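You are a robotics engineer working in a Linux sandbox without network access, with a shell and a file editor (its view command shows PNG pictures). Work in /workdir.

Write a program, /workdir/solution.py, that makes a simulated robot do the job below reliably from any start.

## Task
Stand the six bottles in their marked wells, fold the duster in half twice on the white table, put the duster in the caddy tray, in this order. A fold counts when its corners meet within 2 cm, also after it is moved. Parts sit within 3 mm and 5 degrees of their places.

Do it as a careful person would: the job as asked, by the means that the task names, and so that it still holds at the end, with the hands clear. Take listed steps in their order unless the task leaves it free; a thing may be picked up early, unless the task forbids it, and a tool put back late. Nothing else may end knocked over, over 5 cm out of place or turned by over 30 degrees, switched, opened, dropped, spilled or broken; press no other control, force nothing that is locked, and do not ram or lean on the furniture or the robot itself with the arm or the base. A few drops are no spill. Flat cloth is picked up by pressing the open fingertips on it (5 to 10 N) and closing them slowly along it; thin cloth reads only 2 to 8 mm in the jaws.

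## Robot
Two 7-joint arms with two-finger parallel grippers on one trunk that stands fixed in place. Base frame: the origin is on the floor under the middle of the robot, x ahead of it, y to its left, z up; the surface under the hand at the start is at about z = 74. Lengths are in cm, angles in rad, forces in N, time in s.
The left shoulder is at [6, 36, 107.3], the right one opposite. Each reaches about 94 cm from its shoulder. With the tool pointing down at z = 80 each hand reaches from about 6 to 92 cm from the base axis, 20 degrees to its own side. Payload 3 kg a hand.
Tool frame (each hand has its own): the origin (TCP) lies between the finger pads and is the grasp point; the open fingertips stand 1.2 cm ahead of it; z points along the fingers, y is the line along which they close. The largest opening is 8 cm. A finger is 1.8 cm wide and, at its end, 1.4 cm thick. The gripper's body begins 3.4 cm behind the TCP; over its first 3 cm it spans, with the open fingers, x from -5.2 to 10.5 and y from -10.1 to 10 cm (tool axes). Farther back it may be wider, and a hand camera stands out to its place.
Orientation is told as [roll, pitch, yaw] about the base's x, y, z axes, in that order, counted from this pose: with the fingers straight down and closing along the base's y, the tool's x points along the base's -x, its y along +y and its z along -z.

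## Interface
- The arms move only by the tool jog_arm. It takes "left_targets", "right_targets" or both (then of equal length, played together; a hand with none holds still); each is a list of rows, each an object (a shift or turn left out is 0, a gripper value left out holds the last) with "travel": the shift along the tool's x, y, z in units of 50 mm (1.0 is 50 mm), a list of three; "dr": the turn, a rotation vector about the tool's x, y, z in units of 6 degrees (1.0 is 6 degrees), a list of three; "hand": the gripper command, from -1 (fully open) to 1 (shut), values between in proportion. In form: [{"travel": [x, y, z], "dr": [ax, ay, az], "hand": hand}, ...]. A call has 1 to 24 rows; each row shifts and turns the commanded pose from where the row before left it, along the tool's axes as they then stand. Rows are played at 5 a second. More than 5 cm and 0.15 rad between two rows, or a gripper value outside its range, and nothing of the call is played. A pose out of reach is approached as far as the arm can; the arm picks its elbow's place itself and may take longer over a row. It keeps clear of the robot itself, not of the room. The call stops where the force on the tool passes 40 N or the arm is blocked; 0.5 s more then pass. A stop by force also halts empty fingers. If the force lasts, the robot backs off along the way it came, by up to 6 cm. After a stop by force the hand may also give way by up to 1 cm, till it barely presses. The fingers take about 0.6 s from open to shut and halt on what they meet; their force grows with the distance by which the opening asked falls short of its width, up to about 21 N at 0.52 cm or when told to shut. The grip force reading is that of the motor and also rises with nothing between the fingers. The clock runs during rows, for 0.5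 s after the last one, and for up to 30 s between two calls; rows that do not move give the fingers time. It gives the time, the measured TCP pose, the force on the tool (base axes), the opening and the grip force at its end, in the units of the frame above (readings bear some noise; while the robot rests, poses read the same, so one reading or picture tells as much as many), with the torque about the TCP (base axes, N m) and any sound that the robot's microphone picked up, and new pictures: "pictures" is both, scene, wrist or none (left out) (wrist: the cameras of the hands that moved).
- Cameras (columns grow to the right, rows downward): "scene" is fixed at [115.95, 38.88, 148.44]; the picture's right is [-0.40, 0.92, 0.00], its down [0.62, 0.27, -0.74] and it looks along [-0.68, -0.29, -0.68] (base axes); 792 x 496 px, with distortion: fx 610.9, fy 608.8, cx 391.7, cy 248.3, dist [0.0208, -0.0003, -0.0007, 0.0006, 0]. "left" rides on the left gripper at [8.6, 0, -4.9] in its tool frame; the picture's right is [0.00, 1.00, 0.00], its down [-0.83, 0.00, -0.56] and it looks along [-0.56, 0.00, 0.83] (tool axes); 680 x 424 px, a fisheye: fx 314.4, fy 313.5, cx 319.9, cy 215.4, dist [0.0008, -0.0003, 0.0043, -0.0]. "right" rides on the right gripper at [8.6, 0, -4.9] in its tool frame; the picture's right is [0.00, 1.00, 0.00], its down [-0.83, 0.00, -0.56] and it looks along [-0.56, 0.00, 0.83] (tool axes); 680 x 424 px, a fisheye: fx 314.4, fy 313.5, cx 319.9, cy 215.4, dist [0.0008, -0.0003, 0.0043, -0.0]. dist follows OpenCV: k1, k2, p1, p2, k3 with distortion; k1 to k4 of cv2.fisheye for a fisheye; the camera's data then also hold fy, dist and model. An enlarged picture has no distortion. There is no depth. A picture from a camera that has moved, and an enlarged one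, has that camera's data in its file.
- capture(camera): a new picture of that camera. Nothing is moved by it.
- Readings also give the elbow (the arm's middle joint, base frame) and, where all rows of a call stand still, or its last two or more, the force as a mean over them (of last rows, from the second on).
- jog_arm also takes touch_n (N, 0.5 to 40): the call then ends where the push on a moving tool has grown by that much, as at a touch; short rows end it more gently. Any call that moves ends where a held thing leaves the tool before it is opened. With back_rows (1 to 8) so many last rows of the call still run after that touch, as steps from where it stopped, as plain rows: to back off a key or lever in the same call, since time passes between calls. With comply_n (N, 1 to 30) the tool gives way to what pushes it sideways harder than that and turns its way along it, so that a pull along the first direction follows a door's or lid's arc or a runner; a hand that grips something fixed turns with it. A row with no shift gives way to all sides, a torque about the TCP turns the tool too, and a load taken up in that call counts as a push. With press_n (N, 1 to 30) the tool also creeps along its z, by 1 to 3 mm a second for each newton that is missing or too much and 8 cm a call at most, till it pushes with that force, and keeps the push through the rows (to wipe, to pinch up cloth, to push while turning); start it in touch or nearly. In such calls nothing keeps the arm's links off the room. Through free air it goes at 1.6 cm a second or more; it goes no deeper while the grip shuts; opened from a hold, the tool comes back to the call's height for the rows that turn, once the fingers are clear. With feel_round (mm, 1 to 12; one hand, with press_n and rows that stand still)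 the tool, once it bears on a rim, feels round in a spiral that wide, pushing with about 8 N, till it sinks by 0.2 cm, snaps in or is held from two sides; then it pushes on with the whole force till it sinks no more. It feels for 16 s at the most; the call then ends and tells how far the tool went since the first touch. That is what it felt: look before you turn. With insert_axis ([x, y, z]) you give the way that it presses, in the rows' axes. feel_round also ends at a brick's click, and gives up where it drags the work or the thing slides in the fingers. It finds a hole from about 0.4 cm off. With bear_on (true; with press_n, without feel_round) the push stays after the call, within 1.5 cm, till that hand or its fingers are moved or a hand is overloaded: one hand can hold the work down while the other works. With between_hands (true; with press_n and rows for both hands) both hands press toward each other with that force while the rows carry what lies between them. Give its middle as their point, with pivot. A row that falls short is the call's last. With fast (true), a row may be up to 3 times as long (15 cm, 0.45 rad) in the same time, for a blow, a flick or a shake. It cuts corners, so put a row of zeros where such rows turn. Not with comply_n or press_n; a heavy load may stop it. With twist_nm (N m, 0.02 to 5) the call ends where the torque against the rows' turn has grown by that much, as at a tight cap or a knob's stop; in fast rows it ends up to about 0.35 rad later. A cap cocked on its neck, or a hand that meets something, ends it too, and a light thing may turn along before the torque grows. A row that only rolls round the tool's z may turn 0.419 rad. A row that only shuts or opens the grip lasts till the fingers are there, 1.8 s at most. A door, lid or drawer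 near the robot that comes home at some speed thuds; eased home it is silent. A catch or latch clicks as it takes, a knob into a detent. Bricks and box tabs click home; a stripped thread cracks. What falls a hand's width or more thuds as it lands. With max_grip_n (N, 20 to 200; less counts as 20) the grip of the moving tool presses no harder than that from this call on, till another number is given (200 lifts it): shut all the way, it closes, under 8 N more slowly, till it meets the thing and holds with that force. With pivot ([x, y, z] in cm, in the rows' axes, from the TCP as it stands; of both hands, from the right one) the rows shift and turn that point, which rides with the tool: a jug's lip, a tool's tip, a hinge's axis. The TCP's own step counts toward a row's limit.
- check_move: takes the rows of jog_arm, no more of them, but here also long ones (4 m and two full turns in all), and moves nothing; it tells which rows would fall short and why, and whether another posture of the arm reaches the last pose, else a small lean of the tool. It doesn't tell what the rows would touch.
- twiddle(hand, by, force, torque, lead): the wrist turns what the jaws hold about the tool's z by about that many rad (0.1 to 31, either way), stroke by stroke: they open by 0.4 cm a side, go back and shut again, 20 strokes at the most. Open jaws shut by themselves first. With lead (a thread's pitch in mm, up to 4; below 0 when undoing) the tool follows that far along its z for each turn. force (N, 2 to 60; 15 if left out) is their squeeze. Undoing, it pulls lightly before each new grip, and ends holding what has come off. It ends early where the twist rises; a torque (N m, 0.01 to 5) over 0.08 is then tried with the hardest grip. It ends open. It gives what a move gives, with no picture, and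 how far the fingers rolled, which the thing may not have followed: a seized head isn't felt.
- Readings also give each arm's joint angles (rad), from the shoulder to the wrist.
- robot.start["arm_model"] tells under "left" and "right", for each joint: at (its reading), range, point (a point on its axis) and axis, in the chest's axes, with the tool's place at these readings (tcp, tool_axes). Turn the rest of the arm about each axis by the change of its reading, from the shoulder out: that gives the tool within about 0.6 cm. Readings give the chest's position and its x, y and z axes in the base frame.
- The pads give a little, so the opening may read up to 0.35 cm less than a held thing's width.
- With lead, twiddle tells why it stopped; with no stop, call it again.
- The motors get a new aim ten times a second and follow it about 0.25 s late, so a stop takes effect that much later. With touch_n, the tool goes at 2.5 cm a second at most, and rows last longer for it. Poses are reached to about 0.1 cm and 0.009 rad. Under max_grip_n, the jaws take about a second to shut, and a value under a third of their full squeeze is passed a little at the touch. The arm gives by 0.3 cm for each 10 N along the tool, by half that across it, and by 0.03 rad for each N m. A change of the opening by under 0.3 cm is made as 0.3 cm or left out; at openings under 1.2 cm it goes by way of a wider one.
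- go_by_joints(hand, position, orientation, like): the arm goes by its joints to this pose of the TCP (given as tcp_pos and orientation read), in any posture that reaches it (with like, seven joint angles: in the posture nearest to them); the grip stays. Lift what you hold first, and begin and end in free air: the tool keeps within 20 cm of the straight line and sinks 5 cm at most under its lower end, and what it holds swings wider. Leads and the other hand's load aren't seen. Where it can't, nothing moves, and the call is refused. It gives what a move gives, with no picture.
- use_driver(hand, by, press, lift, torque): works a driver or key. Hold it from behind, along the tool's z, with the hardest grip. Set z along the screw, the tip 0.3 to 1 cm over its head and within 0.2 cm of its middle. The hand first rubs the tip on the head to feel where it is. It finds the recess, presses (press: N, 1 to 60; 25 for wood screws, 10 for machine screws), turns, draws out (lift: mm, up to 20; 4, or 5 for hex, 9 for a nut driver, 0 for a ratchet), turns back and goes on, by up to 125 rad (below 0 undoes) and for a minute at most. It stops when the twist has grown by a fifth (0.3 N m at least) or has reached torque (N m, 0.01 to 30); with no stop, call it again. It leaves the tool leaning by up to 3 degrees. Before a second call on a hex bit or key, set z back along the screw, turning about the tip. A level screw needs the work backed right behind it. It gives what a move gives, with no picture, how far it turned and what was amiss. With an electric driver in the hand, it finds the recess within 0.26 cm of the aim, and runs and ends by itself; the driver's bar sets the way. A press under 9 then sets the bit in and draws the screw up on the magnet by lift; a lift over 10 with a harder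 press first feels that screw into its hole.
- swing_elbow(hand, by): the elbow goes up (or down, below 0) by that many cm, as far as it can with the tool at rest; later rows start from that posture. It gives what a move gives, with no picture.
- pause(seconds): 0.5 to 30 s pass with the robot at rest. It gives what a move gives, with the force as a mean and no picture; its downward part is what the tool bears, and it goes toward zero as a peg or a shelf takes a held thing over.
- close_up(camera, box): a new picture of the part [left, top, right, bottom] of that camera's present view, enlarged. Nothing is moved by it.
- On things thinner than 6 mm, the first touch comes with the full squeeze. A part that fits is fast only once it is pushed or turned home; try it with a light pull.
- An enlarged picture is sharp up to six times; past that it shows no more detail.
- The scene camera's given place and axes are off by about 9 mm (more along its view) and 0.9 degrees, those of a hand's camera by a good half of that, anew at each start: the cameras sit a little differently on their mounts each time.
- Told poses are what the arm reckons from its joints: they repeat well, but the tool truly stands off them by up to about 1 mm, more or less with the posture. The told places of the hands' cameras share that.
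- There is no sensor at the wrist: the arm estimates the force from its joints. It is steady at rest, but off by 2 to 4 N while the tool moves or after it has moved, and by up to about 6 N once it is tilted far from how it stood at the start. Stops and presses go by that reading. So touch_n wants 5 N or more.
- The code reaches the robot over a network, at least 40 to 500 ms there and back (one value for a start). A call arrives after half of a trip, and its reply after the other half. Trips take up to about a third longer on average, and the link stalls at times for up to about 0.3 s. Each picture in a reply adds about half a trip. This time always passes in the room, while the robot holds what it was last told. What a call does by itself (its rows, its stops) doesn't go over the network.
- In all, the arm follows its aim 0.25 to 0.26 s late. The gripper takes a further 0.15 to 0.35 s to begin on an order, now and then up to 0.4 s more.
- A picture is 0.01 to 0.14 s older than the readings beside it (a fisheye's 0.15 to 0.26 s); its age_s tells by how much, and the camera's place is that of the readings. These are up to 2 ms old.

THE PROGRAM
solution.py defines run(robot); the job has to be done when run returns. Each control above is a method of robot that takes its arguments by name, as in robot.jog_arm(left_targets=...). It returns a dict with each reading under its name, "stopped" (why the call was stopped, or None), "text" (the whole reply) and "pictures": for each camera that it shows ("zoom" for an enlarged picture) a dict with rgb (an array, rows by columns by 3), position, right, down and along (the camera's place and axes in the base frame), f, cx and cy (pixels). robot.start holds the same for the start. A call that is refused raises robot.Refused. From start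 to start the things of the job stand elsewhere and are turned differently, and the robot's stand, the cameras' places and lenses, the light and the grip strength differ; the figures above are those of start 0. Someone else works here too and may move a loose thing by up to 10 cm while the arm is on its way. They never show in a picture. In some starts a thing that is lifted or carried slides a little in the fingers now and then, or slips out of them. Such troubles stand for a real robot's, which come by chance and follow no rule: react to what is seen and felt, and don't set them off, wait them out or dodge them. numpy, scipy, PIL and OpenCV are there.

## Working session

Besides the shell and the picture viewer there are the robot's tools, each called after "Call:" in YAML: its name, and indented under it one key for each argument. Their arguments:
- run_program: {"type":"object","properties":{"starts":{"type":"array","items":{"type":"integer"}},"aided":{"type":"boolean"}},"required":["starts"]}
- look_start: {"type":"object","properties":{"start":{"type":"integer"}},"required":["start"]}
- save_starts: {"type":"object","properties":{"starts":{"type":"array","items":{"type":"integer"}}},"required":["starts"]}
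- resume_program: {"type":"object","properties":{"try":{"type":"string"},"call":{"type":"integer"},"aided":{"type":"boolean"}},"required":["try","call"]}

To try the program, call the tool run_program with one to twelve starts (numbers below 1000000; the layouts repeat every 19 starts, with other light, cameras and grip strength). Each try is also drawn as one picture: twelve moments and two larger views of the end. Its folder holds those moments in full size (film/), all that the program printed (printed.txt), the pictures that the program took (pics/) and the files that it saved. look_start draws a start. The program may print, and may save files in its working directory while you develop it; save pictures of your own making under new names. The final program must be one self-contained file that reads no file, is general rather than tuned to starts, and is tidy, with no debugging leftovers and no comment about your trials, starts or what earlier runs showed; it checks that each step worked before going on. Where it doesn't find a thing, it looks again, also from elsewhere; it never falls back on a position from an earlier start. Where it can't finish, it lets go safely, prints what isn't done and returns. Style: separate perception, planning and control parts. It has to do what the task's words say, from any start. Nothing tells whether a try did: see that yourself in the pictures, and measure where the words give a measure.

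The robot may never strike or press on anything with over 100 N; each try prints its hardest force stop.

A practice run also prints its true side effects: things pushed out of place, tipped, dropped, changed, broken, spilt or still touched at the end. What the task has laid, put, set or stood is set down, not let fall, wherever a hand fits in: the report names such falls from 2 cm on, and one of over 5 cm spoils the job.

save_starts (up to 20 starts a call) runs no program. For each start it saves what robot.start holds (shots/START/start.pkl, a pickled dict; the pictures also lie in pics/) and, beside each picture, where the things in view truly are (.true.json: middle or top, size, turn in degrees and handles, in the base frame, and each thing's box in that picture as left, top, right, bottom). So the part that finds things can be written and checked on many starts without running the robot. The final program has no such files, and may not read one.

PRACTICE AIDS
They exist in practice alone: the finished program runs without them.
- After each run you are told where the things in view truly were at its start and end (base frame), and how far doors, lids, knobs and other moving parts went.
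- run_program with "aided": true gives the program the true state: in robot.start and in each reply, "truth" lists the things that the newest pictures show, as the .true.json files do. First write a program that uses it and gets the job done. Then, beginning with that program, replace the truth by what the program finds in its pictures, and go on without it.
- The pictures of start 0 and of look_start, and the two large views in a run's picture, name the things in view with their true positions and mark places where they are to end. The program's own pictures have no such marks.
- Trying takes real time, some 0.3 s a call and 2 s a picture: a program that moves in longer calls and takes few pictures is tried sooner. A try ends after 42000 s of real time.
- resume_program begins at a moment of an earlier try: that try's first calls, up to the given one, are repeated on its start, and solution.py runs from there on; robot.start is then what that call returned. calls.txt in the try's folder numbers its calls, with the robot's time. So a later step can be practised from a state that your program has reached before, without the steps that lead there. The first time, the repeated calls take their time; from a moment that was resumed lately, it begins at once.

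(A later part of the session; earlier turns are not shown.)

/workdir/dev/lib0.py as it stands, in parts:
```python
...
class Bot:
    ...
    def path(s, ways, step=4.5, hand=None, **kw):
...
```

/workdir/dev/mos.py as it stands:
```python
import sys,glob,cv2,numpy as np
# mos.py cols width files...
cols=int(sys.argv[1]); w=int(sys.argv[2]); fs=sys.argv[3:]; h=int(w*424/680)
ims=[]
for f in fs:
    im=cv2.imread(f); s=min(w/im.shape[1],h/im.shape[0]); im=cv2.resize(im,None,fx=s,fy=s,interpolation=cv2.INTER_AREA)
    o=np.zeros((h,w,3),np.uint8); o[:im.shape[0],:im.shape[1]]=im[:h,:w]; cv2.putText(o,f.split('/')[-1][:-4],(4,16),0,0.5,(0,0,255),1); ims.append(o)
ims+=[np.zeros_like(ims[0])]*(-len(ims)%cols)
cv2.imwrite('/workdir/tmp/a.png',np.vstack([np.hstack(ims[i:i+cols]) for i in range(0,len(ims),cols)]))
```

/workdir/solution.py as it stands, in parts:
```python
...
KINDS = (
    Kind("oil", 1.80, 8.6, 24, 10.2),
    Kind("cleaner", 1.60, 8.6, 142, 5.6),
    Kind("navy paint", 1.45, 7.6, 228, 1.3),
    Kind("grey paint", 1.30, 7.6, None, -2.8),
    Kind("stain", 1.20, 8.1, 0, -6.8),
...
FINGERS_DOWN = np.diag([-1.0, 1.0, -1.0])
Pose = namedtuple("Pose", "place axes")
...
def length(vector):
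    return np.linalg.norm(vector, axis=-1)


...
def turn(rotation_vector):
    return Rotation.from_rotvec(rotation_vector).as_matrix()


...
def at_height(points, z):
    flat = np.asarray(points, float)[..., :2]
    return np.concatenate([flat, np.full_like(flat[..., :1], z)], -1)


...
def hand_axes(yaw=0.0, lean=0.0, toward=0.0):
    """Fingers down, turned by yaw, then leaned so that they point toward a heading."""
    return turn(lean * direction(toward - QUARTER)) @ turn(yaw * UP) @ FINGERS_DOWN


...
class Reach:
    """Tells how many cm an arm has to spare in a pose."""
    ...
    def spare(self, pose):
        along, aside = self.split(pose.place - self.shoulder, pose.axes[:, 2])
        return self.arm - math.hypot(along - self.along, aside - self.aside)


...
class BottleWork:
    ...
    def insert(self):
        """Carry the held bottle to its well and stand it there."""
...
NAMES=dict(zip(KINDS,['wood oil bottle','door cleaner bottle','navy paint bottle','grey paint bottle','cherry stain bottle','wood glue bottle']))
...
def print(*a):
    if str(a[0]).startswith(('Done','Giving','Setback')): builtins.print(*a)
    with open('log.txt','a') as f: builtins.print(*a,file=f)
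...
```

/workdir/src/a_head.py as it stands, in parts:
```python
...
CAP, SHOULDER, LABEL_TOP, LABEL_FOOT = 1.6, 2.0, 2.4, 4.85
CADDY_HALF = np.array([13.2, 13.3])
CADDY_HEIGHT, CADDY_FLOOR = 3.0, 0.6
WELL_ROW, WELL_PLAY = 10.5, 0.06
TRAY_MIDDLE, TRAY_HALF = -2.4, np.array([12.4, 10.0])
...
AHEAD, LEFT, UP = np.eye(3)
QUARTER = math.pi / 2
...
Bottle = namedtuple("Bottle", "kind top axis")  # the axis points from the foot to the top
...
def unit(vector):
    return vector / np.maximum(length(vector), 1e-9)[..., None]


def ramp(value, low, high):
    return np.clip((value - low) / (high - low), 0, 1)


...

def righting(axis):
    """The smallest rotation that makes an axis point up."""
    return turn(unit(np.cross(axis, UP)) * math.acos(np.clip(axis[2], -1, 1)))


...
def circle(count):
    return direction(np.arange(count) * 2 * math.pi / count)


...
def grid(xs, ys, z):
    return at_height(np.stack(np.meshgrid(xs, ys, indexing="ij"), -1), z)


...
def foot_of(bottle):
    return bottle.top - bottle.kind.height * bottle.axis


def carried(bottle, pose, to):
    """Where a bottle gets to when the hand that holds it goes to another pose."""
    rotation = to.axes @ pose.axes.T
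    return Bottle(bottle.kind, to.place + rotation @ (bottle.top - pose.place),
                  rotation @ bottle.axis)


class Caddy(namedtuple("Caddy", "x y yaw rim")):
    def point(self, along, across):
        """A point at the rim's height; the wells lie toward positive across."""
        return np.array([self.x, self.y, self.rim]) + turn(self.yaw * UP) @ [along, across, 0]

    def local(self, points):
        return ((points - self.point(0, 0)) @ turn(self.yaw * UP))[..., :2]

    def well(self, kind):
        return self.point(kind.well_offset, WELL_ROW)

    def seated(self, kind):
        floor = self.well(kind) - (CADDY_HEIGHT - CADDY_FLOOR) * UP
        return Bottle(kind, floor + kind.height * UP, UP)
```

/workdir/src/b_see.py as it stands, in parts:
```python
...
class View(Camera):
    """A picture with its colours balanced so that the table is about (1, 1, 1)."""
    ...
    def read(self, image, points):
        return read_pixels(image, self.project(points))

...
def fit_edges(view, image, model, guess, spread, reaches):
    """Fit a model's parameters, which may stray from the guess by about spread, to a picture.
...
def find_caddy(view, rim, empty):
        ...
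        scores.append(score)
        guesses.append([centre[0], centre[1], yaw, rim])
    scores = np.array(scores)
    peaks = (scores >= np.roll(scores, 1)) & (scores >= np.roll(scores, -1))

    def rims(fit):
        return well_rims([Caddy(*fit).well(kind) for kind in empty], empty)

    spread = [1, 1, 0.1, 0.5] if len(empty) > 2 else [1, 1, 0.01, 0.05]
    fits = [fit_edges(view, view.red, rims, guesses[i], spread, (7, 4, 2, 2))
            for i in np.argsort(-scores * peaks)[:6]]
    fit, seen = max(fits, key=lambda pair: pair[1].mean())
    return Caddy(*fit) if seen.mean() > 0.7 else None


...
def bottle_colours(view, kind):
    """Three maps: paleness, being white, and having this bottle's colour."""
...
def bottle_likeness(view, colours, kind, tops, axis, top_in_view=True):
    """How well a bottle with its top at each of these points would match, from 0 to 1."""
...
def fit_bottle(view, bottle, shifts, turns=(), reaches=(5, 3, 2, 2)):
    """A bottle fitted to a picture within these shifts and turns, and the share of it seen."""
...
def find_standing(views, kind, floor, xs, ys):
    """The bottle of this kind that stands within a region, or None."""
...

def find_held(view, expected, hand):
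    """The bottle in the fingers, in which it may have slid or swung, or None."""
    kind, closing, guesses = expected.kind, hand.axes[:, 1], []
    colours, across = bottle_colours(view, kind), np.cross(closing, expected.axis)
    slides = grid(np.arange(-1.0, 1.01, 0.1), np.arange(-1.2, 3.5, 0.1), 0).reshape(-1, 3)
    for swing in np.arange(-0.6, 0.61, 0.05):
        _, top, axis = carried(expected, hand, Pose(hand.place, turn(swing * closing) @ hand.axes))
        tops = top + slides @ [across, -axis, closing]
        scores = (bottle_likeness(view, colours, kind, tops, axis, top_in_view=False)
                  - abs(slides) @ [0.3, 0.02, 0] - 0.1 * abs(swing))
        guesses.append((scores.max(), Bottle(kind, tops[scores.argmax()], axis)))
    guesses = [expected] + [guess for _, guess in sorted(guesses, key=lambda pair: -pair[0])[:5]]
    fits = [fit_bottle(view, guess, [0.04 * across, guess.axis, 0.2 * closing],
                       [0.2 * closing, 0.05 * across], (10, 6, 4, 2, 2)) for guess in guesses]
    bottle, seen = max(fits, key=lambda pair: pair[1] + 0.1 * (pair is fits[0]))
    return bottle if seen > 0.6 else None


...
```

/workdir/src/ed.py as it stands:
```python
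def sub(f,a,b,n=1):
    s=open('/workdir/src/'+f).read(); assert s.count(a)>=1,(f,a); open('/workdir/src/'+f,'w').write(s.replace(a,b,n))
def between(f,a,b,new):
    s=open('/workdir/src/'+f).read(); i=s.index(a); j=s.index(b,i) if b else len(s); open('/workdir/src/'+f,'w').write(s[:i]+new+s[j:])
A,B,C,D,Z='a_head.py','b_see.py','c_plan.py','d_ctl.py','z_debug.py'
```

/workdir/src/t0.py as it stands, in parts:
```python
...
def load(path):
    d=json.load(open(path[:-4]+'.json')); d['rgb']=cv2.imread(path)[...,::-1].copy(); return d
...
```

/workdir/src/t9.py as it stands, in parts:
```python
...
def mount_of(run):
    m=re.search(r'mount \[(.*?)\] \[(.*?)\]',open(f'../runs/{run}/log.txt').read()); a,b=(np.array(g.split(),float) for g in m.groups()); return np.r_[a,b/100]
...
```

```bash
cd /workdir/src && cat > t11.py <<'E'
import sys,pickle,json,glob; sys.path.insert(0,'/workdir')
from solution import *
from builtins import print
d=pickle.load(open('../shots/0/start.pkl','rb')); m=d['arm_model']['left']; P=np.array(m['point']); R=Reach(d,'left')
w=P[3]+turn(np.array(m['axis'][3])*(m['range'][3][1]-m['at'][3]))@(P[4]-P[3]); print('folded',length(w-P[0]),R.arm,R.along,R.aside)
for s in range(19):
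    t=json.load(open(glob.glob(f'../shots/{s}/pics/*scene.true.json')[0])); t=t['things'] if isinstance(t,dict) else t; t={x['name']:x for x in t}
    c=t['care caddy']['centre']; y0=round(c[1]-3.3); out=[]
    for k,n in NAMES.items():
        if n not in t: out.append('   -   '); continue
        p=np.array(t[n]['centre']); dist=R.arm-R.spare(Pose(at_height(p,86.5),FINGERS_DOWN))
        out.append(f"({p[0]:.0f},{p[1]-y0:.0f}){'*%.0f'%dist if dist<23 else ''}")
    print(s,y0,' '.join(out),'duster',np.round(np.array(t['duster']['centre'][:2])-[0,y0]))
for y0 in (0,5,10):
  for k in KINDS[3:]:
    print(y0,k.name,[round(R.arm-R.spare(Pose(np.array([39.5+k.well_offset,y0+13.8,z]),hand_axes(0,t,0))),1) for t in (0,-.15,-.3) for z in (80,86,92)])
E
python t11.py
```

```text
folded 21.253917437231614 71.93559170116032 20.692821 8.798080744675454
0 0 (64,20) (69,20) (31,20)*20 (80,19) (54,22) (48,24) duster [71. -0.]
1 0 (58,19) (88,15) (33,20)*23 (77,22) (64,23) (41,21) duster [72. -1.]
2 -10 (55,22) (71,19) (61,24) (69,25) (79,19) (41,22) duster [72. -0.]
3 5 (54,20) (70,20) (39,23) (88,14) (62,23) (46,21) duster [72. -0.]
4 5 (56,24) (72,24) (44,21) (89,22) (57,18) (50,24) duster [70. -1.]
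5 10 (63,19) (71,23) (42,23) (89,24) (34,25)*19 (49,20) duster [74. -1.]
6 0 (35,22) (84,22) (44,22) (69,20) (58,21) (53,22) duster [74. -0.]
7 -5 (57,18) (70,22) (43,22) (58,24) (63,22) (48,24) duster [73. -0.]
8 0 (66,21) (84,19) (36,21) (81,24) (45,21) (50,20) duster [73.  0.]
9 0 (69,20) (58,19) (35,24)*22 (84,21) (75,22) (52,24) duster [69. -2.]
10 0 (54,22) (73,24) (43,24) (89,24) (64,20) (49,23) duster [73.  0.]
11 -10 (57,25) (76,19) (41,23) (88,19) (62,22) (49,20) duster [73. -0.]
12 -10 (70,22) (41,21) (26,23)*21 (78,23) (56,22) (50,24) duster [75.  1.]
13 0 (59,19) (92,19) (34,22)*22 (69,22) (76,22) (41,22) duster [72. -1.]
14 0 (64,22) (74,20) (36,23) (89,16) (42,20) (56,19) duster [72. -0.]
15 -10 (56,25) (70,22) (44,24) (82,23) (57,19) (49,24) duster [72. -1.]
16 -5 (71,21) (89,10) (30,21)*22 (83,24) (66,25) (44,21) duster [72. -1.]
17 -5 (58,22) (66,22) (41,21) (77,24) (77,20) (49,23) duster [76. -2.]Traceback (most recent call last):
  File "/workdir/src/t11.py", line 8, in <module>
    c=t['care caddy']['centre']; y0=round(c[1]-3.3); out=[]
      ~^^^^^^^^^^^^^^
KeyError: 'care caddy'
```

```bash
cd /workdir/src && sed -i 's/for s in range(19):/for s in ():/' t11.py && python t11.py; cd ..; python dev/mos.py 2 700 runs/037_start2034/pics/039_left.png runs/037_start19003/pics/$(ls runs/037_start19003/pics | grep left.png | tail -5 | head -1) runs/037_start9513/pics/$(ls runs/037_start9513/pics | grep left.png | tail -3 | head -1) runs/037_start2034/pics/031_left.png
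```

```text
folded 21.253917437231614 71.93559170116032 20.692821 8.798080744675454
0 grey paint [np.float64(29.8), np.float64(29.1), np.float64(29.6), np.float64(32.2), np.float64(31.7), np.float64(32.3), np.float64(34.9), np.float64(34.5), np.float64(35.1)]
0 stain [np.float64(26.8), np.float64(25.9), np.float64(26.5), np.float64(29.0), np.float64(28.4), np.float64(29.1), np.float64(31.5), np.float64(31.1), np.float64(31.8)]
0 glue [np.float64(24.0), np.float64(23.0), np.float64(23.6), np.float64(26.0), np.float64(25.4), np.float64(26.1), np.float64(28.4), np.float64(27.9), np.float64(28.6)]
5 grey paint [np.float64(27.2), np.float64(26.4), np.float64(26.9), np.float64(29.7), np.float64(29.2), np.float64(29.9), np.float64(32.6), np.float64(32.2), np.float64(32.9)]
5 stain [np.float64(23.9), np.float64(23.0), np.float64(23.6), np.float64(26.3), np.float64(25.7), np.float64(26.4), np.float64(29.0), np.float64(28.6), np.float64(29.3)]
5 glue [np.float64(20.8), np.float64(19.8), np.float64(20.5), np.float64(23.1), np.float64(22.4), np.float64(23.2), np.float64(25.7), np.float64(25.1), np.float64(26.0)]
10 grey paint [np.float64(25.1), np.float64(24.2), np.float64(24.8), np.float64(27.8), np.float64(27.2), np.float64(28.0), np.float64(30.8), np.float64(30.3), np.float64(31.1)]
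10 stain [np.float64(21.6), np.float64(20.6), np.float64(21.3), np.float64(24.1), np.float64(23.5), np.float64(24.3), np.float64(27.0), np.float64(26.6), np.float64(27.4)]
10 glue [np.float64(18.3), np.float64(17.1), np.float64(17.9), np.float64(20.7), np.float64(19.9), np.float64(20.9), np.float64(23.5), np.float64(22.9), np.float64(23.9)]
```

View /workdir/tmp/a.png

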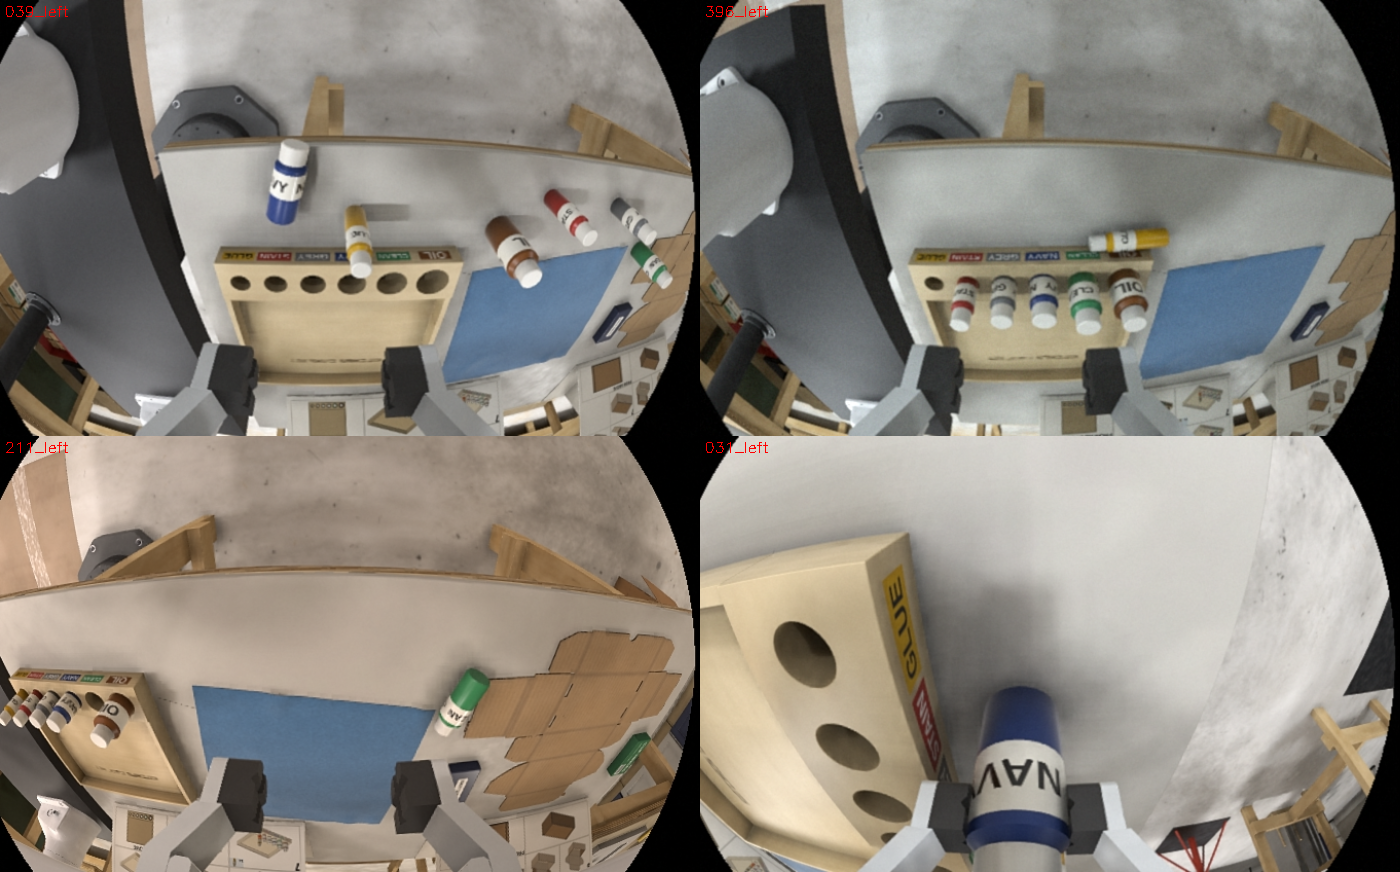

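```bash
cd /workdir && for s in 1900 5706 7610 11414 15217 38005 13315 57011; do echo == $s; grep -E -A1 "cloth|lower end|clamped" runs/037_start$s/log.txt | grep -v "^--" | cut -c1-215 | sed -n 3,14p | grep -v "pinched\|rest"; done; grep -l "no longer" runs/03*/log.txt
```

```text
== 1900
[267] cloth [[71.0, 29.6], [57.3, 30.9], [57.0, 0.7], [71.2, 1.0]] [13.76 30.2  14.2  28.6 ] [64.25 29.65] [64.25  0.95] area 416 
      true [[71.4, 30.1, 73.5], [70.7, 30.2, 72.8], [71.0, 0.8, 74.1], [71.4, 0.9, 74.3]] top 75.4 AB 1.0 CD 0.5 AD 29.2 BC 29.4 AC 29.3 BD 29.3
[275] clamped [64.3  29.62 74.65] 0.27 [-0.5, -2.2, 2.4]
[279] lower end [63.95 15.06] [64.25 15.  ] [64.23 35.26 88.06] 0.27 
      true [[71.4, 34.3, 88.3], [70.5, 35.9, 88.3], [70.8, 15.0, 74.1], [71.2, 15.1, 74.3]] top 88.8 AB 1.8 CD 0.5 AD 23.8 BC 25.3 AC 24.0 BD 25.1
[282] lower end [63.95 16.14] [63.95 16.05] [64.27 36.22 88.33] 0.27 
      true [[71.4, 35.3, 88.6], [70.5, 36.8, 88.6], [70.8, 16.0, 74.1], [71.2, 16.2, 74.3]] top 89.0 AB 1.7 CD 0.5 AD 23.9 BC 25.4 AC 24.1 BD 25.1
[292] cloth [[71.2, 29.8], [56.6, 29.5], [56.3, 15.3], [70.8, 15.3]] [14.6  14.2  14.5  14.51] [63.85 29.84] [63.75 15.24] area 217 
      true [[70.8, 15.3, 74.4], [70.6, 15.8, 74.7], [70.8, 16.1, 74.1], [71.2, 16.2, 74.2]] top 75.2 AB 0.6 CD 0.4 AD 1.0 BC 0.7 AC 0.9 BD 0.9
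[299] clamped [63.88 29.5  74.67] 0.42 [-0.5, -1.4, 4.1]
[320] cloth [[46.6, 7.5], [31.8, 7.9], [31.7, -6.4], [46.5, -6.9]] [14.81 14.3  14.81 14.4 ] [39.3  8. ] [39.15 -6.7 ] area 215 
      true [[46.7, 7.7, 75.0], [46.3, 7.7, 75.4], [45.8, 8.0, 74.7], [46.2, 7.8, 74.8]] top 76.1 AB 0.6 CD 0.5 AD 0.5 BC 0.9 AC 1.0 BD 0.6
== 5706
[271] cloth [[70.9, 28.4], [57.1, 29.2], [56.9, 1.0], [71.1, 1.4]] [13.82 28.2  14.21 27.  ] [63.95 28.38] [64.05  1.18] area 394 
      true [[71.3, 30.0, 72.5], [70.9, 29.9, 72.3], [70.9, 1.0, 74.1], [71.4, 1.1, 74.3]] top 75.3 AB 0.5 CD 0.5 AD 29.0 BC 29.0 AC 29.0 BD 28.9
[278] clamped [63.91 29.58 74.41] 1.08 [1.4, 4.6, 1.5]
[283] lower end [64.05 15.23] [64.05 15.23] [64.01 35.28 88.21] 1.1 
      true [[71.1, 36.8, 88.4], [69.5, 38.7, 86.5], [70.8, 15.3, 74.1], [71.4, 15.4, 74.3]] top 88.8 AB 3.1 CD 0.6 AD 25.6 BC 26.5 AC 25.8 BD 26.4
[285] lower end [63.9 15.9] [64.05 16.13] [63.92 36.22 88.24] 1.1 
      true [[71.1, 37.7, 88.4], [69.2, 39.7, 86.3], [70.9, 15.8, 74.1], [71.4, 15.9, 74.3]] top 88.8 AB 3.5 CD 0.5 AD 26.0 BC 26.9 AC 26.2 BD 26.7
[296] cloth [[71.6, 29.7], [56.6, 29.5], [57.0, 14.5], [71.1, 15.2]] [15.   15.01 14.12 14.51] [63.8  29.67] [63.8  14.67] area 223 
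      true [[71.4, 15.0, 74.3], [71.2, 15.5, 74.7], [70.9, 15.8, 74.1], [71.3, 16.0, 74.2]] top 75.7 AB 0.7 CD 0.5 AD 1.0 BC 0.7 AC 1.0 BD 0.7
[305] clamped [63.86 29.7  74.54] 0.42 [1.1, 3.8, 4.4]
[328] cloth [[46.9, 8.1], [32.4, 7.7], [32.9, -6.7], [47.6, -6.2]] [14.51 14.41 14.71 14.32] [40.15  7.98] [40.25 -6.42] area 211 
      true [[47.1, 8.3, 75.0], [47.1, 8.0, 75.3], [46.1, 8.2, 74.7], [47.0, 7.9, 74.8]] top 76.8 AB 0.4 CD 1.0 AD 0.5 BC 1.2 AC 1.0 BD 0.5
== 7610
[272] cloth [[70.9, 29.5], [57.5, 30.8], [57.1, 0.4], [71.5, 0.9]] [13.46 30.4  14.41 28.61] [64.25 29.52] [64.4   0.72] area 420 
      true [[71.4, 30.1, 73.4], [70.8, 30.1, 72.7], [71.0, 0.8, 74.1], [71.5, 0.9, 74.3]] top 75.4 AB 0.9 CD 0.5 AD 29.2 BC 29.3 AC 29.3 BD 29.3
[280] clamped [64.27 29.51 74.62] 0.29 [-1.5, 1.5, 1.2]
[285] lower end [64.05 14.9 ] [64.4  14.77] [64.11 35.28 87.87] 0.26 
      true [[71.3, 34.5, 88.1], [70.4, 36.4, 88.1], [70.8, 15.1, 74.1], [71.3, 15.2, 74.3]] top 88.7 AB 2.1 CD 0.5 AD 23.7 BC 25.5 AC 23.9 BD 25.3
[288] lower end [64.05 15.96] [64.05 16.  ] [64.23 36.24 88.2 ] 0.26 
      true [[71.4, 35.4, 88.4], [70.5, 37.3, 88.3], [70.8, 16.1, 74.1], [71.3, 16.2, 74.3]] top 89.0 AB 2.1 CD 0.5 AD 23.8 BC 25.5 AC 24.0 BD 25.3
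[297] cloth [[71.4, 29.3], [56.5, 29.2], [56.9, 14.4], [71.1, 15.0]] [14.9  14.81 14.21 14.3 ] [63.9  29.43] [63.9  14.73] area 219 
      true [[71.1, 14.9, 74.2], [70.8, 15.4, 74.8], [70.8, 16.1, 74.1], [71.3, 16.2, 74.2]] top 76.0 AB 0.8 CD 0.5 AD 1.3 BC 1.0 AC 1.2 BD 1.1
[305] clamped [63.94 29.53 74.49] 0.47 [-0.8, 3.2, 3.0]
[326] cloth [[46.7, 7.5], [32.2, 8.0], [31.9, -6.7], [46.8, -6.9]] [14.51 14.7  14.9  14.4 ] [39.5  7.7] [39.43 -6.8 ] area 215 
      true [[46.7, 7.8, 75.0], [46.6, 7.4, 75.4], [45.7, 7.8, 74.7], [46.4, 7.5, 74.9]] top 76.5 AB 0.6 CD 0.8 AD 0.4 BC 1.2 AC 1.0 BD 0.5
== 11414
[252] cloth [[70.7, 29.7], [57.3, 30.8], [57.1, 0.4], [71.4, 1.0]] [13.45 30.4  14.31 28.71] [64.2  29.82] [64.35  0.92] area 422 
      true [[71.4, 30.0, 73.4], [70.9, 30.0, 73.1], [70.9, 0.6, 74.1], [71.5, 0.9, 74.3]] top 75.4 AB 0.6 CD 0.7 AD 29.1 BC 29.4 AC 29.4 BD 29.1
[258] clamped [64.18 29.69 74.56] 0.29 [1.5, 0.7, 4.6]
[262] lower end [63.85 15.18] [64.35 14.97] [64.2  35.37 88.  ] 0.27 
      true [[71.5, 35.0, 87.9], [71.0, 35.7, 87.9], [70.6, 15.0, 74.1], [71.1, 15.3, 74.3]] top 88.7 AB 0.9 CD 0.6 AD 23.9 BC 24.9 AC 24.3 BD 24.5
[264] lower end [63.85 16.34] [63.85 16.19] [64.11 36.33 88.27] 0.27 
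      true [[71.4, 35.9, 88.2], [70.9, 36.6, 88.2], [70.6, 16.2, 74.1], [71.1, 16.4, 74.3]] top 88.9 AB 0.9 CD 0.6 AD 23.9 BC 24.8 AC 24.2 BD 24.5
[273] cloth [[70.8, 30.0], [56.4, 29.4], [57.1, 15.0], [71.2, 15.6]] [14.41 14.42 14.11 14.41] [63.8 29.8] [63.8 15.3] area 216 
      true [[71.0, 15.5, 74.5], [70.9, 16.1, 74.9], [70.6, 16.1, 74.1], [71.1, 16.4, 74.2]] top 75.7 AB 0.7 CD 0.6 AD 1.0 BC 0.9 AC 0.8 BD 0.8
[280] clamped [63.9  29.74 74.53] 0.49 [1.5, 1.3, 3.0]
[300] cloth [[47.3, 7.2], [32.5, 7.8], [32.2, -6.7], [47.0, -7.3]] [14.81 14.5  14.81 14.5 ] [40.    7.62] [39.7  -6.88] area 217 
      true [[47.4, 7.2, 75.0], [46.9, 7.4, 75.4], [46.9, 7.3, 74.7], [47.4, 6.9, 74.8]] top 75.9 AB 0.7 CD 0.6 AD 0.4 BC 0.7 AC 0.6 BD 0.9
== 15217
[260] cloth [[70.5, 24.6], [57.2, 25.8], [57.0, -4.5], [71.2, -3.9]] [13.35 30.3  14.21 28.51] [64.05 24.79] [64.15 -4.11] area 418 
      true [[71.3, 25.0, 73.4], [70.9, 25.0, 73.1], [70.8, -4.4, 74.1], [71.4, -4.2, 74.3]] top 75.4 AB 0.5 CD 0.7 AD 29.2 BC 29.4 AC 29.4 BD 29.2
[268] clamped [64.13 24.81 74.54] 0.28 [0.7, -1.1, 4.0]
[273] lower end [63.5  10.11] [64.15  9.94] [64.02 30.31 88.08] 0.28 
      true [[71.2, 29.8, 87.9], [70.8, 30.6, 87.7], [70.3, 9.9, 74.1], [70.9, 10.2, 74.3]] top 88.6 AB 0.9 CD 0.7 AD 23.9 BC 24.8 AC 24.2 BD 24.4
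[276] lower end [63.5  11.17] [63.5  11.16] [64.04 31.46 88.2 ] 0.28 
      true [[71.2, 31.1, 88.0], [70.8, 31.9, 87.8], [70.3, 11.0, 74.1], [70.9, 11.2, 74.3]] top 88.7 AB 0.9 CD 0.7 AD 24.2 BC 25.0 AC 24.5 BD 24.7
[288] cloth [[70.9, 24.7], [55.9, 24.3], [56.5, 9.4], [70.4, 10.1]] [15.01 14.91 13.92 14.61] [63.3  24.59] [63.3   9.69] area 221 
      true [[70.5, 9.8, 74.1], [70.2, 10.1, 74.6], [70.3, 11.0, 74.1], [70.8, 11.2, 74.2]] top 75.8 AB 0.7 CD 0.5 AD 1.4 BC 1.0 AC 1.2 BD 1.3
[295] clamped [63.36 24.62 74.45] 0.5 [-0.4, 0.7, 3.4]
[316] cloth [[47.4, 2.7], [33.1, 3.1], [32.8, -11.5], [47.5, -11.7]] [14.31 14.6  14.7  14.4 ] [40.3   3.02] [ 40.35 -11.58] area 213 
      true [[47.5, 2.9, 75.0], [47.5, 2.5, 75.3], [46.5, 2.9, 74.7], [47.4, 2.8, 74.9]] top 76.4 AB 0.5 CD 0.9 AD 0.2 BC 1.2 AC 1.0 BD 0.5
== 38005
[273] cloth [[70.6, 39.5], [57.2, 40.4], [57.0, 10.4], [71.4, 10.9]] [13.43 30.   14.41 28.61] [64.05 39.57] [64.2  10.67] area 418 
      true [[71.3, 40.1, 73.5], [70.7, 40.2, 73.0], [71.3, 10.7, 74.1], [71.6, 10.8, 74.3]] top 75.4 AB 0.8 CD 0.4 AD 29.3 BC 29.5 AC 29.4 BD 29.4
[279] clamped [64.06 39.51 74.59] 0.3 [-0.6, -4.8, 6.1]
[283] lower end [64.   25.68] [64.2  24.72] [64.07 45.26 88.02] 0.26 
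      true [[71.3, 44.7, 88.3], [70.6, 46.2, 88.4], [71.2, 25.8, 74.1], [71.5, 25.9, 74.3]] top 88.7 AB 1.7 CD 0.4 AD 23.4 BC 24.9 AC 23.6 BD 24.7
[285] lower end [64.   25.76] [64.   26.03] [64.09 45.56 88.23] 0.26 
      true [[71.3, 44.8, 88.5], [70.6, 46.3, 88.7], [71.2, 25.8, 74.1], [71.5, 25.9, 74.3]] top 89.0 AB 1.7 CD 0.4 AD 23.6 BC 25.2 AC 23.8 BD 25.0
[288] lower end [64.   25.95] [64.   26.03] [64.   45.86 88.2 ] 0.26 
      true [[71.2, 45.2, 88.6], [70.6, 46.3, 88.7], [71.2, 26.0, 74.1], [71.5, 26.1, 74.3]] top 88.9 AB 1.3 CD 0.4 AD 23.9 BC 25.0 AC 24.1 BD 24.8
[297] cloth [[71.4, 39.7], [56.6, 39.6], [57.8, 24.8], [71.1, 25.1]] [14.8  14.85 13.3  14.6 ] [63.95 39.71] [63.95 24.81] area 219 
      true [[71.2, 25.0, 74.4], [70.7, 25.2, 74.7], [71.2, 26.0, 74.1], [71.5, 26.1, 74.2]] top 76.3 AB 0.6 CD 0.3 AD 1.2 BC 1.1 AC 1.0 BD 1.3
[305] clamped [63.98 39.59 74.64] 0.44 [-1.5, -3.5, 4.8]
== 13315
[281] cloth [[70.9, 19.5], [57.5, 21.0], [56.9, -9.2], [71.2, -8.8]] [13.48 30.21 14.31 28.3 ] [64.33 19.43] [64.15 -8.87] area 413 
      true [[71.5, 20.2, 73.1], [70.7, 20.0, 72.2], [70.9, -9.0, 74.1], [71.5, -8.8, 74.3]] top 75.5 AB 1.2 CD 0.7 AD 29.0 BC 29.1 AC 29.2 BD 28.9
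[289] clamped [64.36 19.58 74.42] 1.16 [1.5, -3.6, -1.9]
[294] lower end [64.15  5.18] [64.15  5.18] [64.27 25.31 88.18] 1.16 
      true [[70.9, 27.5, 88.1], [68.1, 29.1, 86.7], [71.2, 5.4, 74.1], [71.7, 5.6, 74.3]] top 89.3 AB 3.5 CD 0.6 AD 25.9 BC 27.0 AC 26.2 BD 26.8
[297] lower end [64.35  5.81] [64.15  6.1 ] [64.36 26.17 88.17] 1.16 
      true [[71.0, 28.4, 88.0], [68.1, 29.8, 86.5], [71.2, 5.9, 74.1], [71.7, 6.1, 74.3]] top 89.3 AB 3.6 CD 0.6 AD 26.2 BC 27.1 AC 26.4 BD 26.9
[300] lower end [64.3   6.02] [64.35  6.1 ] [64.3  26.5  88.27] 1.16 
      true [[71.0, 28.7, 88.0], [68.1, 30.2, 86.6], [71.2, 6.2, 74.1], [71.8, 6.4, 74.3]] top 89.4 AB 3.6 CD 0.7 AD 26.2 BC 27.2 AC 26.4 BD 27.0
[311] cloth [[71.4, 19.7], [56.6, 19.3], [57.6, 4.5], [71.5, 5.1]] [14.81 14.83 13.91 14.6 ] [64.1  19.73] [64.2   4.73] area 222 
      true [[71.6, 5.1, 74.4], [71.0, 5.6, 74.7], [71.2, 6.2, 74.1], [71.7, 6.3, 74.2]] top 76.2 AB 0.8 CD 0.5 AD 1.2 BC 0.9 AC 1.2 BD 1.1
[319] clamped [64.15 19.57 74.6 ] 0.43 [1.3, -4.5, 3.5]
== 57011
[295] cloth [[70.8, 19.3], [57.4, 20.9], [56.9, -9.1], [71.2, -9.1]] [13.5 30.  14.3 28.4] [64.35 19.52] [64.25 -9.03] area 416 
      true [[71.5, 20.2, 73.0], [71.0, 20.1, 72.7], [71.1, -9.0, 74.1], [71.5, -9.1, 74.3]] top 75.4 AB 0.6 CD 0.5 AD 29.3 BC 29.1 AC 29.2 BD 29.2
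[302] clamped [64.34 19.53 74.67] 0.26 [0.8, 1.0, 3.5]
[306] lower end [63.7   5.11] [64.25  5.02] [64.34 25.41 87.99] 0.26 
      true [[71.6, 24.8, 88.1], [70.9, 25.9, 87.9], [70.6, 5.2, 74.1], [71.0, 5.2, 74.3]] top 88.9 AB 1.3 CD 0.4 AD 24.0 BC 24.9 AC 24.1 BD 24.8
[308] lower end [63.65  5.99] [63.7   6.12] [64.31 26.33 88.24] 0.26 
      true [[71.5, 25.5, 88.3], [70.9, 26.6, 88.2], [70.7, 6.1, 74.1], [71.0, 6.1, 74.3]] top 89.2 AB 1.3 CD 0.4 AD 23.9 BC 24.9 AC 24.1 BD 24.8
[318] cloth [[71.1, 19.4], [56.1, 18.7], [56.5, 3.9], [70.7, 4.6]] [15.02 14.81 14.22 14.81] [63.6  19.33] [63.6   4.23] area 224 
      true [[70.8, 4.3, 74.1], [70.5, 4.9, 74.6], [70.7, 6.1, 74.1], [71.0, 6.1, 74.3]] top 75.8 AB 0.8 CD 0.4 AD 1.8 BC 1.3 AC 1.8 BD 1.3
[325] clamped [63.63 19.6  74.44] 1.1 [2.3, 1.8, 2.8]
[333] SETBACK ('a pose was out of reach',) [(array([74.21, -6.74, 92.14]), [0.684, 1.288, -0.506, 0.428, 0.482, 1.475, 1.916], 0.32), (array([ 48.12, -38.05, 111.83]), [0.569, -0.494, -0.541, 2.372, -0.262, 1.215, 0
[347] cloth [[74.6, 0.9], [63.0, 3.2], [63.0, -10.9], [72.2, -10.8]] [11.83 14.1   9.2  11.94] None None area 155 
```

```bash
cd /workdir/src && mkdir -p v2 && cp a_head.py b_see.py c_plan.py d_ctl.py z_debug.py v2/ && cat > e1.py <<'E'
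from ed import *
# ---- geometry
sub(A,'''def carried(bottle''','''def middle_of(bottle):
    return bottle.top - bottle.kind.height / 2 * bottle.axis


def standing(kind, foot):
    return Bottle(kind, foot + kind.height * UP, UP)


def lying(kind, middle, floor, axis):
    return Bottle(kind, at_height(middle, floor + kind.radius) + kind.height / 2 * axis, axis)


def has_fallen(bottle):
    return bottle.axis[2] < 0.9


def carried(bottle''')
sub(A,'''        floor = self.well(kind) - (CADDY_HEIGHT - CADDY_FLOOR) * UP
        return Bottle(kind, floor + kind.height * UP, UP)
''','''        return standing(kind, self.well(kind) - (CADDY_HEIGHT - CADDY_FLOOR) * UP)

    def in_tray(self, points):
        return (abs(self.local(points) - [0, TRAY_MIDDLE]) < TRAY_HALF).all(-1)

    def floor_at(self, points):
        """The height of the table, the tray or the rim beneath points."""
        covered = (abs(self.local(points)) <= CADDY_HALF).all(-1)
        return self.rim - np.select([self.in_tray(points), covered], [CADDY_HEIGHT - CADDY_FLOOR, 0], CADDY_HEIGHT)
''')
sub(A,'''def righting(axis):''','''def frame(axis, side):
    """Axes whose first is this one and whose second lies toward side."""
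    third = unit(np.cross(axis, side))
    return np.stack([axis, np.cross(third, axis), third], -1)


def righting(axis):''')
# ---- perception
sub(B,'''    spread = [1, 1, 0.1, 0.5] if len(empty) > 2 else [1, 1, 0.01, 0.05]
    fits = [fit_edges(view, view.red, rims, guesses[i], spread, (7, 4, 2, 2))''','''    fits = [fit_edges(view, view.red, rims, guesses[i], [1, 1, 0.1, 0.5], (7, 4, 2, 2))''')
sub(B,'''def find_held(''','''def find_astray(views, kind, xs, ys, zs):
    """The bottle of this kind in any attitude, roughly, by views from several places, or None."""
    region = np.vstack([grid(xs, ys, z) for z in zs])
    colours = [bottle_colours(view, kind) for view in views]
    votes = sum(np.nan_to_num(view.read(maps[..., 2] * ramp(maps[..., 0], 0.75, 0.55), region))
                for view, maps in zip(views, colours))
    bodies = region.reshape(-1, 3)[np.argsort(-votes.ravel())[:5000]]
    axes = np.vstack([math.cos(rise) * circle(1 + int(32 * math.cos(rise))) + math.sin(rise) * UP
                      for rise in np.linspace(-0.5, 1, 13) * QUARTER])
    depth = LABEL_FOOT + 0.8
    scores = np.array([sum(bottle_likeness(view, maps, kind, bodies + depth * axis, axis, False)
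                           for view, maps in zip(views, colours)) for axis in axes])
    best_axis, best_body = np.unravel_index(scores.argmax(), scores.shape)
    if scores.max() < 1.05:
        return None
    weights = (np.maximum(scores - 0.75 * scores.max(), 0) * (length(bodies - bodies[best_body]) < 1.5)
               * (axes @ axes[best_axis] > 0.8)[:, None])
    axis = unit(weights.sum(1) @ axes)
    return Bottle(kind, np.average(bodies, 0, weights.sum(0)) + depth * axis, axis)


def settled(views, bottle, caddy):
    """A roughly known bottle made exact, where it stands or lies flat on something."""
    kind, middle = bottle.kind, middle_of(bottle)
    floors = caddy.rim - np.array([CADDY_HEIGHT, CADDY_HEIGHT - CADDY_FLOOR, 0])
    if not has_fallen(bottle):
        floor = floors[abs(floors - foot_of(bottle)[2]).argmin()]
        guess, turns = standing(kind, at_height(bottle.top - SHOULDER * bottle.axis, floor)), []
    else:
        floor = floors[abs(floors + kind.radius - middle[2]).argmin()]
        guess, turns = lying(kind, middle, floor, unit(at_height(bottle.axis, 0))), [0.1 * UP]
        if abs(bottle.axis[2]) > 0.2 or abs(middle[2] - floor - kind.radius) > 0.7:
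            return bottle
    fits = [fit_bottle(view, guess, [AHEAD, LEFT], turns, (8, 5, 3, 2, 2)) for view in views]
    fit, seen = max(fits, key=lambda pair: pair[1])
    return fit if seen > 0.6 else guess


def find_filled_caddy(view, caddy, kinds):
    """The caddy near where it was, found by the bottles that stand in its wells, or None."""
    xs, ys = (middle + np.arange(-span, span, 0.2) for middle, span in zip(caddy.point(0, WELL_ROW), (24, 14)))
    found = [find_standing([view], kind, foot_of(caddy.seated(kind))[2], xs, ys) for kind in kinds]
    found = [bottle for bottle in found if bottle is not None]
    if len(found) < 2:
        return None

    def misfit(fit):
        return np.ravel([(Caddy(*fit, caddy.rim).well(kind) - top)[:2] for kind, top, _ in found])

    result = least_squares(misfit, caddy[:3])
    return Caddy(*result.x, caddy.rim) if abs(result.fun).max() < 0.4 else None


def find_held(''')
E
python e1.py && sh build.sh z_debug.py && cat > t12.py <<'E'
from t9 import *
import time
for run,k,truth,y0,sel in (('037_start2034',2,(34.7,25.0),0,None),('037_start9513',1,(90.3,13.8),0,None),('037_start19003',5,(49.1,23.2),5,None)):
    m=mount_of(run); fs=sorted(glob.glob(f'../runs/{run}/pics/*left.png'))[-5:]
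    views=[View(load(f),m) for f in fs]; print(run,[v.place.round() for v in views])
    t=time.time(); b=find_astray(views,KINDS[k],np.arange(18,102,.3),np.arange(y0-20,y0+29,.3),np.arange(75,80.1,.35))
    print(time.time()-t,b and (middle_of(b),b.axis),truth)
    c=Caddy(39.5,y0+3.3,0,77)
    if b: b=settled(views,b,c); print(middle_of(b),b.axis)
    for kk in KINDS:
        b=find_astray(views,kk,np.arange(18,102,.3),np.arange(y0-20,y0+29,.3),np.arange(75,80.1,.35)); print('  ',kk.name,b and (middle_of(b),b.axis))
    print(find_filled_caddy(views[0],c._replace(x=44,y=c.y-4),KINDS))
E
python t12.py
```

```text
037_start2034 [array([ 38.,  38., 101.]), array([ 57.,  38., 101.]), array([ 75.,  38., 101.]), array([ 25.,  16., 101.]), array([ 50.,  16., 101.])]
5.590022802352905 (array([34.48, 24.78, 75.56]), array([ 0.22,  0.96, -0.15])) (34.7, 25.0)
[34.59 25.12 75.45] [0.24 0.97 0.  ]
   oil (array([49.73, 14.49, 78.71]), array([-0.08, -0.32,  0.94]))
   cleaner None
   navy paint (array([34.48, 24.78, 75.56]), array([ 0.22,  0.96, -0.15]))
   grey paint (array([26.45, -0.86, 78.86]), array([0.69, 0.58, 0.43]))
   stain (array([32.42, 13.67, 78.7 ]), array([0.02, 0.02, 1.  ]))
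   glue (array([28.72, 14.02, 78.72]), array([-0.07, -0.13,  0.99]))
Caddy(x=np.float64(39.37498373796375), y=np.float64(3.390070845492403), yaw=np.float64(0.0008830516794225006), rim=77)
037_start9513 [array([ 38.,  38., 102.]), array([ 57.,  38., 102.]), array([ 75.,  38., 102.]), array([ 25.,  16., 102.]), array([ 50.,  16., 102.])]
5.091432571411133 (array([90.42, 14.06, 75.47]), array([-0.29, -0.96, -0.01])) (90.3, 13.8)
[90.52 13.97 75.6 ] [-0.29 -0.96  0.  ]
   oil (array([49.81, 14.76, 78.82]), array([-0.05, -0.36,  0.93]))
   cleaner (array([90.42, 14.06, 75.47]), array([-0.29, -0.96, -0.01]))
   navy paint None
   grey paint (array([ 20.87, -18.12,  76.07]), array([-0.54, -0.56, -0.63]))
   stain (array([32.63, 13.86, 78.74]), array([ 0.02, -0.02,  1.  ]))
   glue (array([28.83, 14.12, 78.85]), array([-0.07, -0.17,  0.98]))
Caddy(x=np.float64(39.5399918455232), y=np.float64(3.4593669915366774), yaw=np.float64(0.007630102052300636), rim=77)
037_start19003 [array([ 38.,  44., 101.]), array([ 57.,  44., 101.]), array([ 75.,  44., 101.]), array([ 24.,  21., 101.]), array([ 49.,  21., 101.])]
6.351221084594727 (array([49.07, 23.28, 75.08]), array([-0.99, -0.13, -0.05])) (49.1, 23.2)
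[49.   23.28 75.05] [-1.   -0.08  0.  ]
   oil (array([48.9 , 19.73, 78.6 ]), array([-0.11, -0.33,  0.94]))
   cleaner None
   navy paint None
   grey paint (array([21.62, 21.64, 76.13]), array([-0.79, -0.25, -0.56]))
   stain (array([31.58, 18.69, 78.81]), array([0.03, 0.03, 1.  ]))
   glue (array([49.07, 23.28, 75.08]), array([-0.99, -0.13, -0.05]))
Caddy(x=np.float64(38.74454308002317), y=np.float64(8.392774690239643), yaw=np.float64(0.02889099130022573), rim=77)
```

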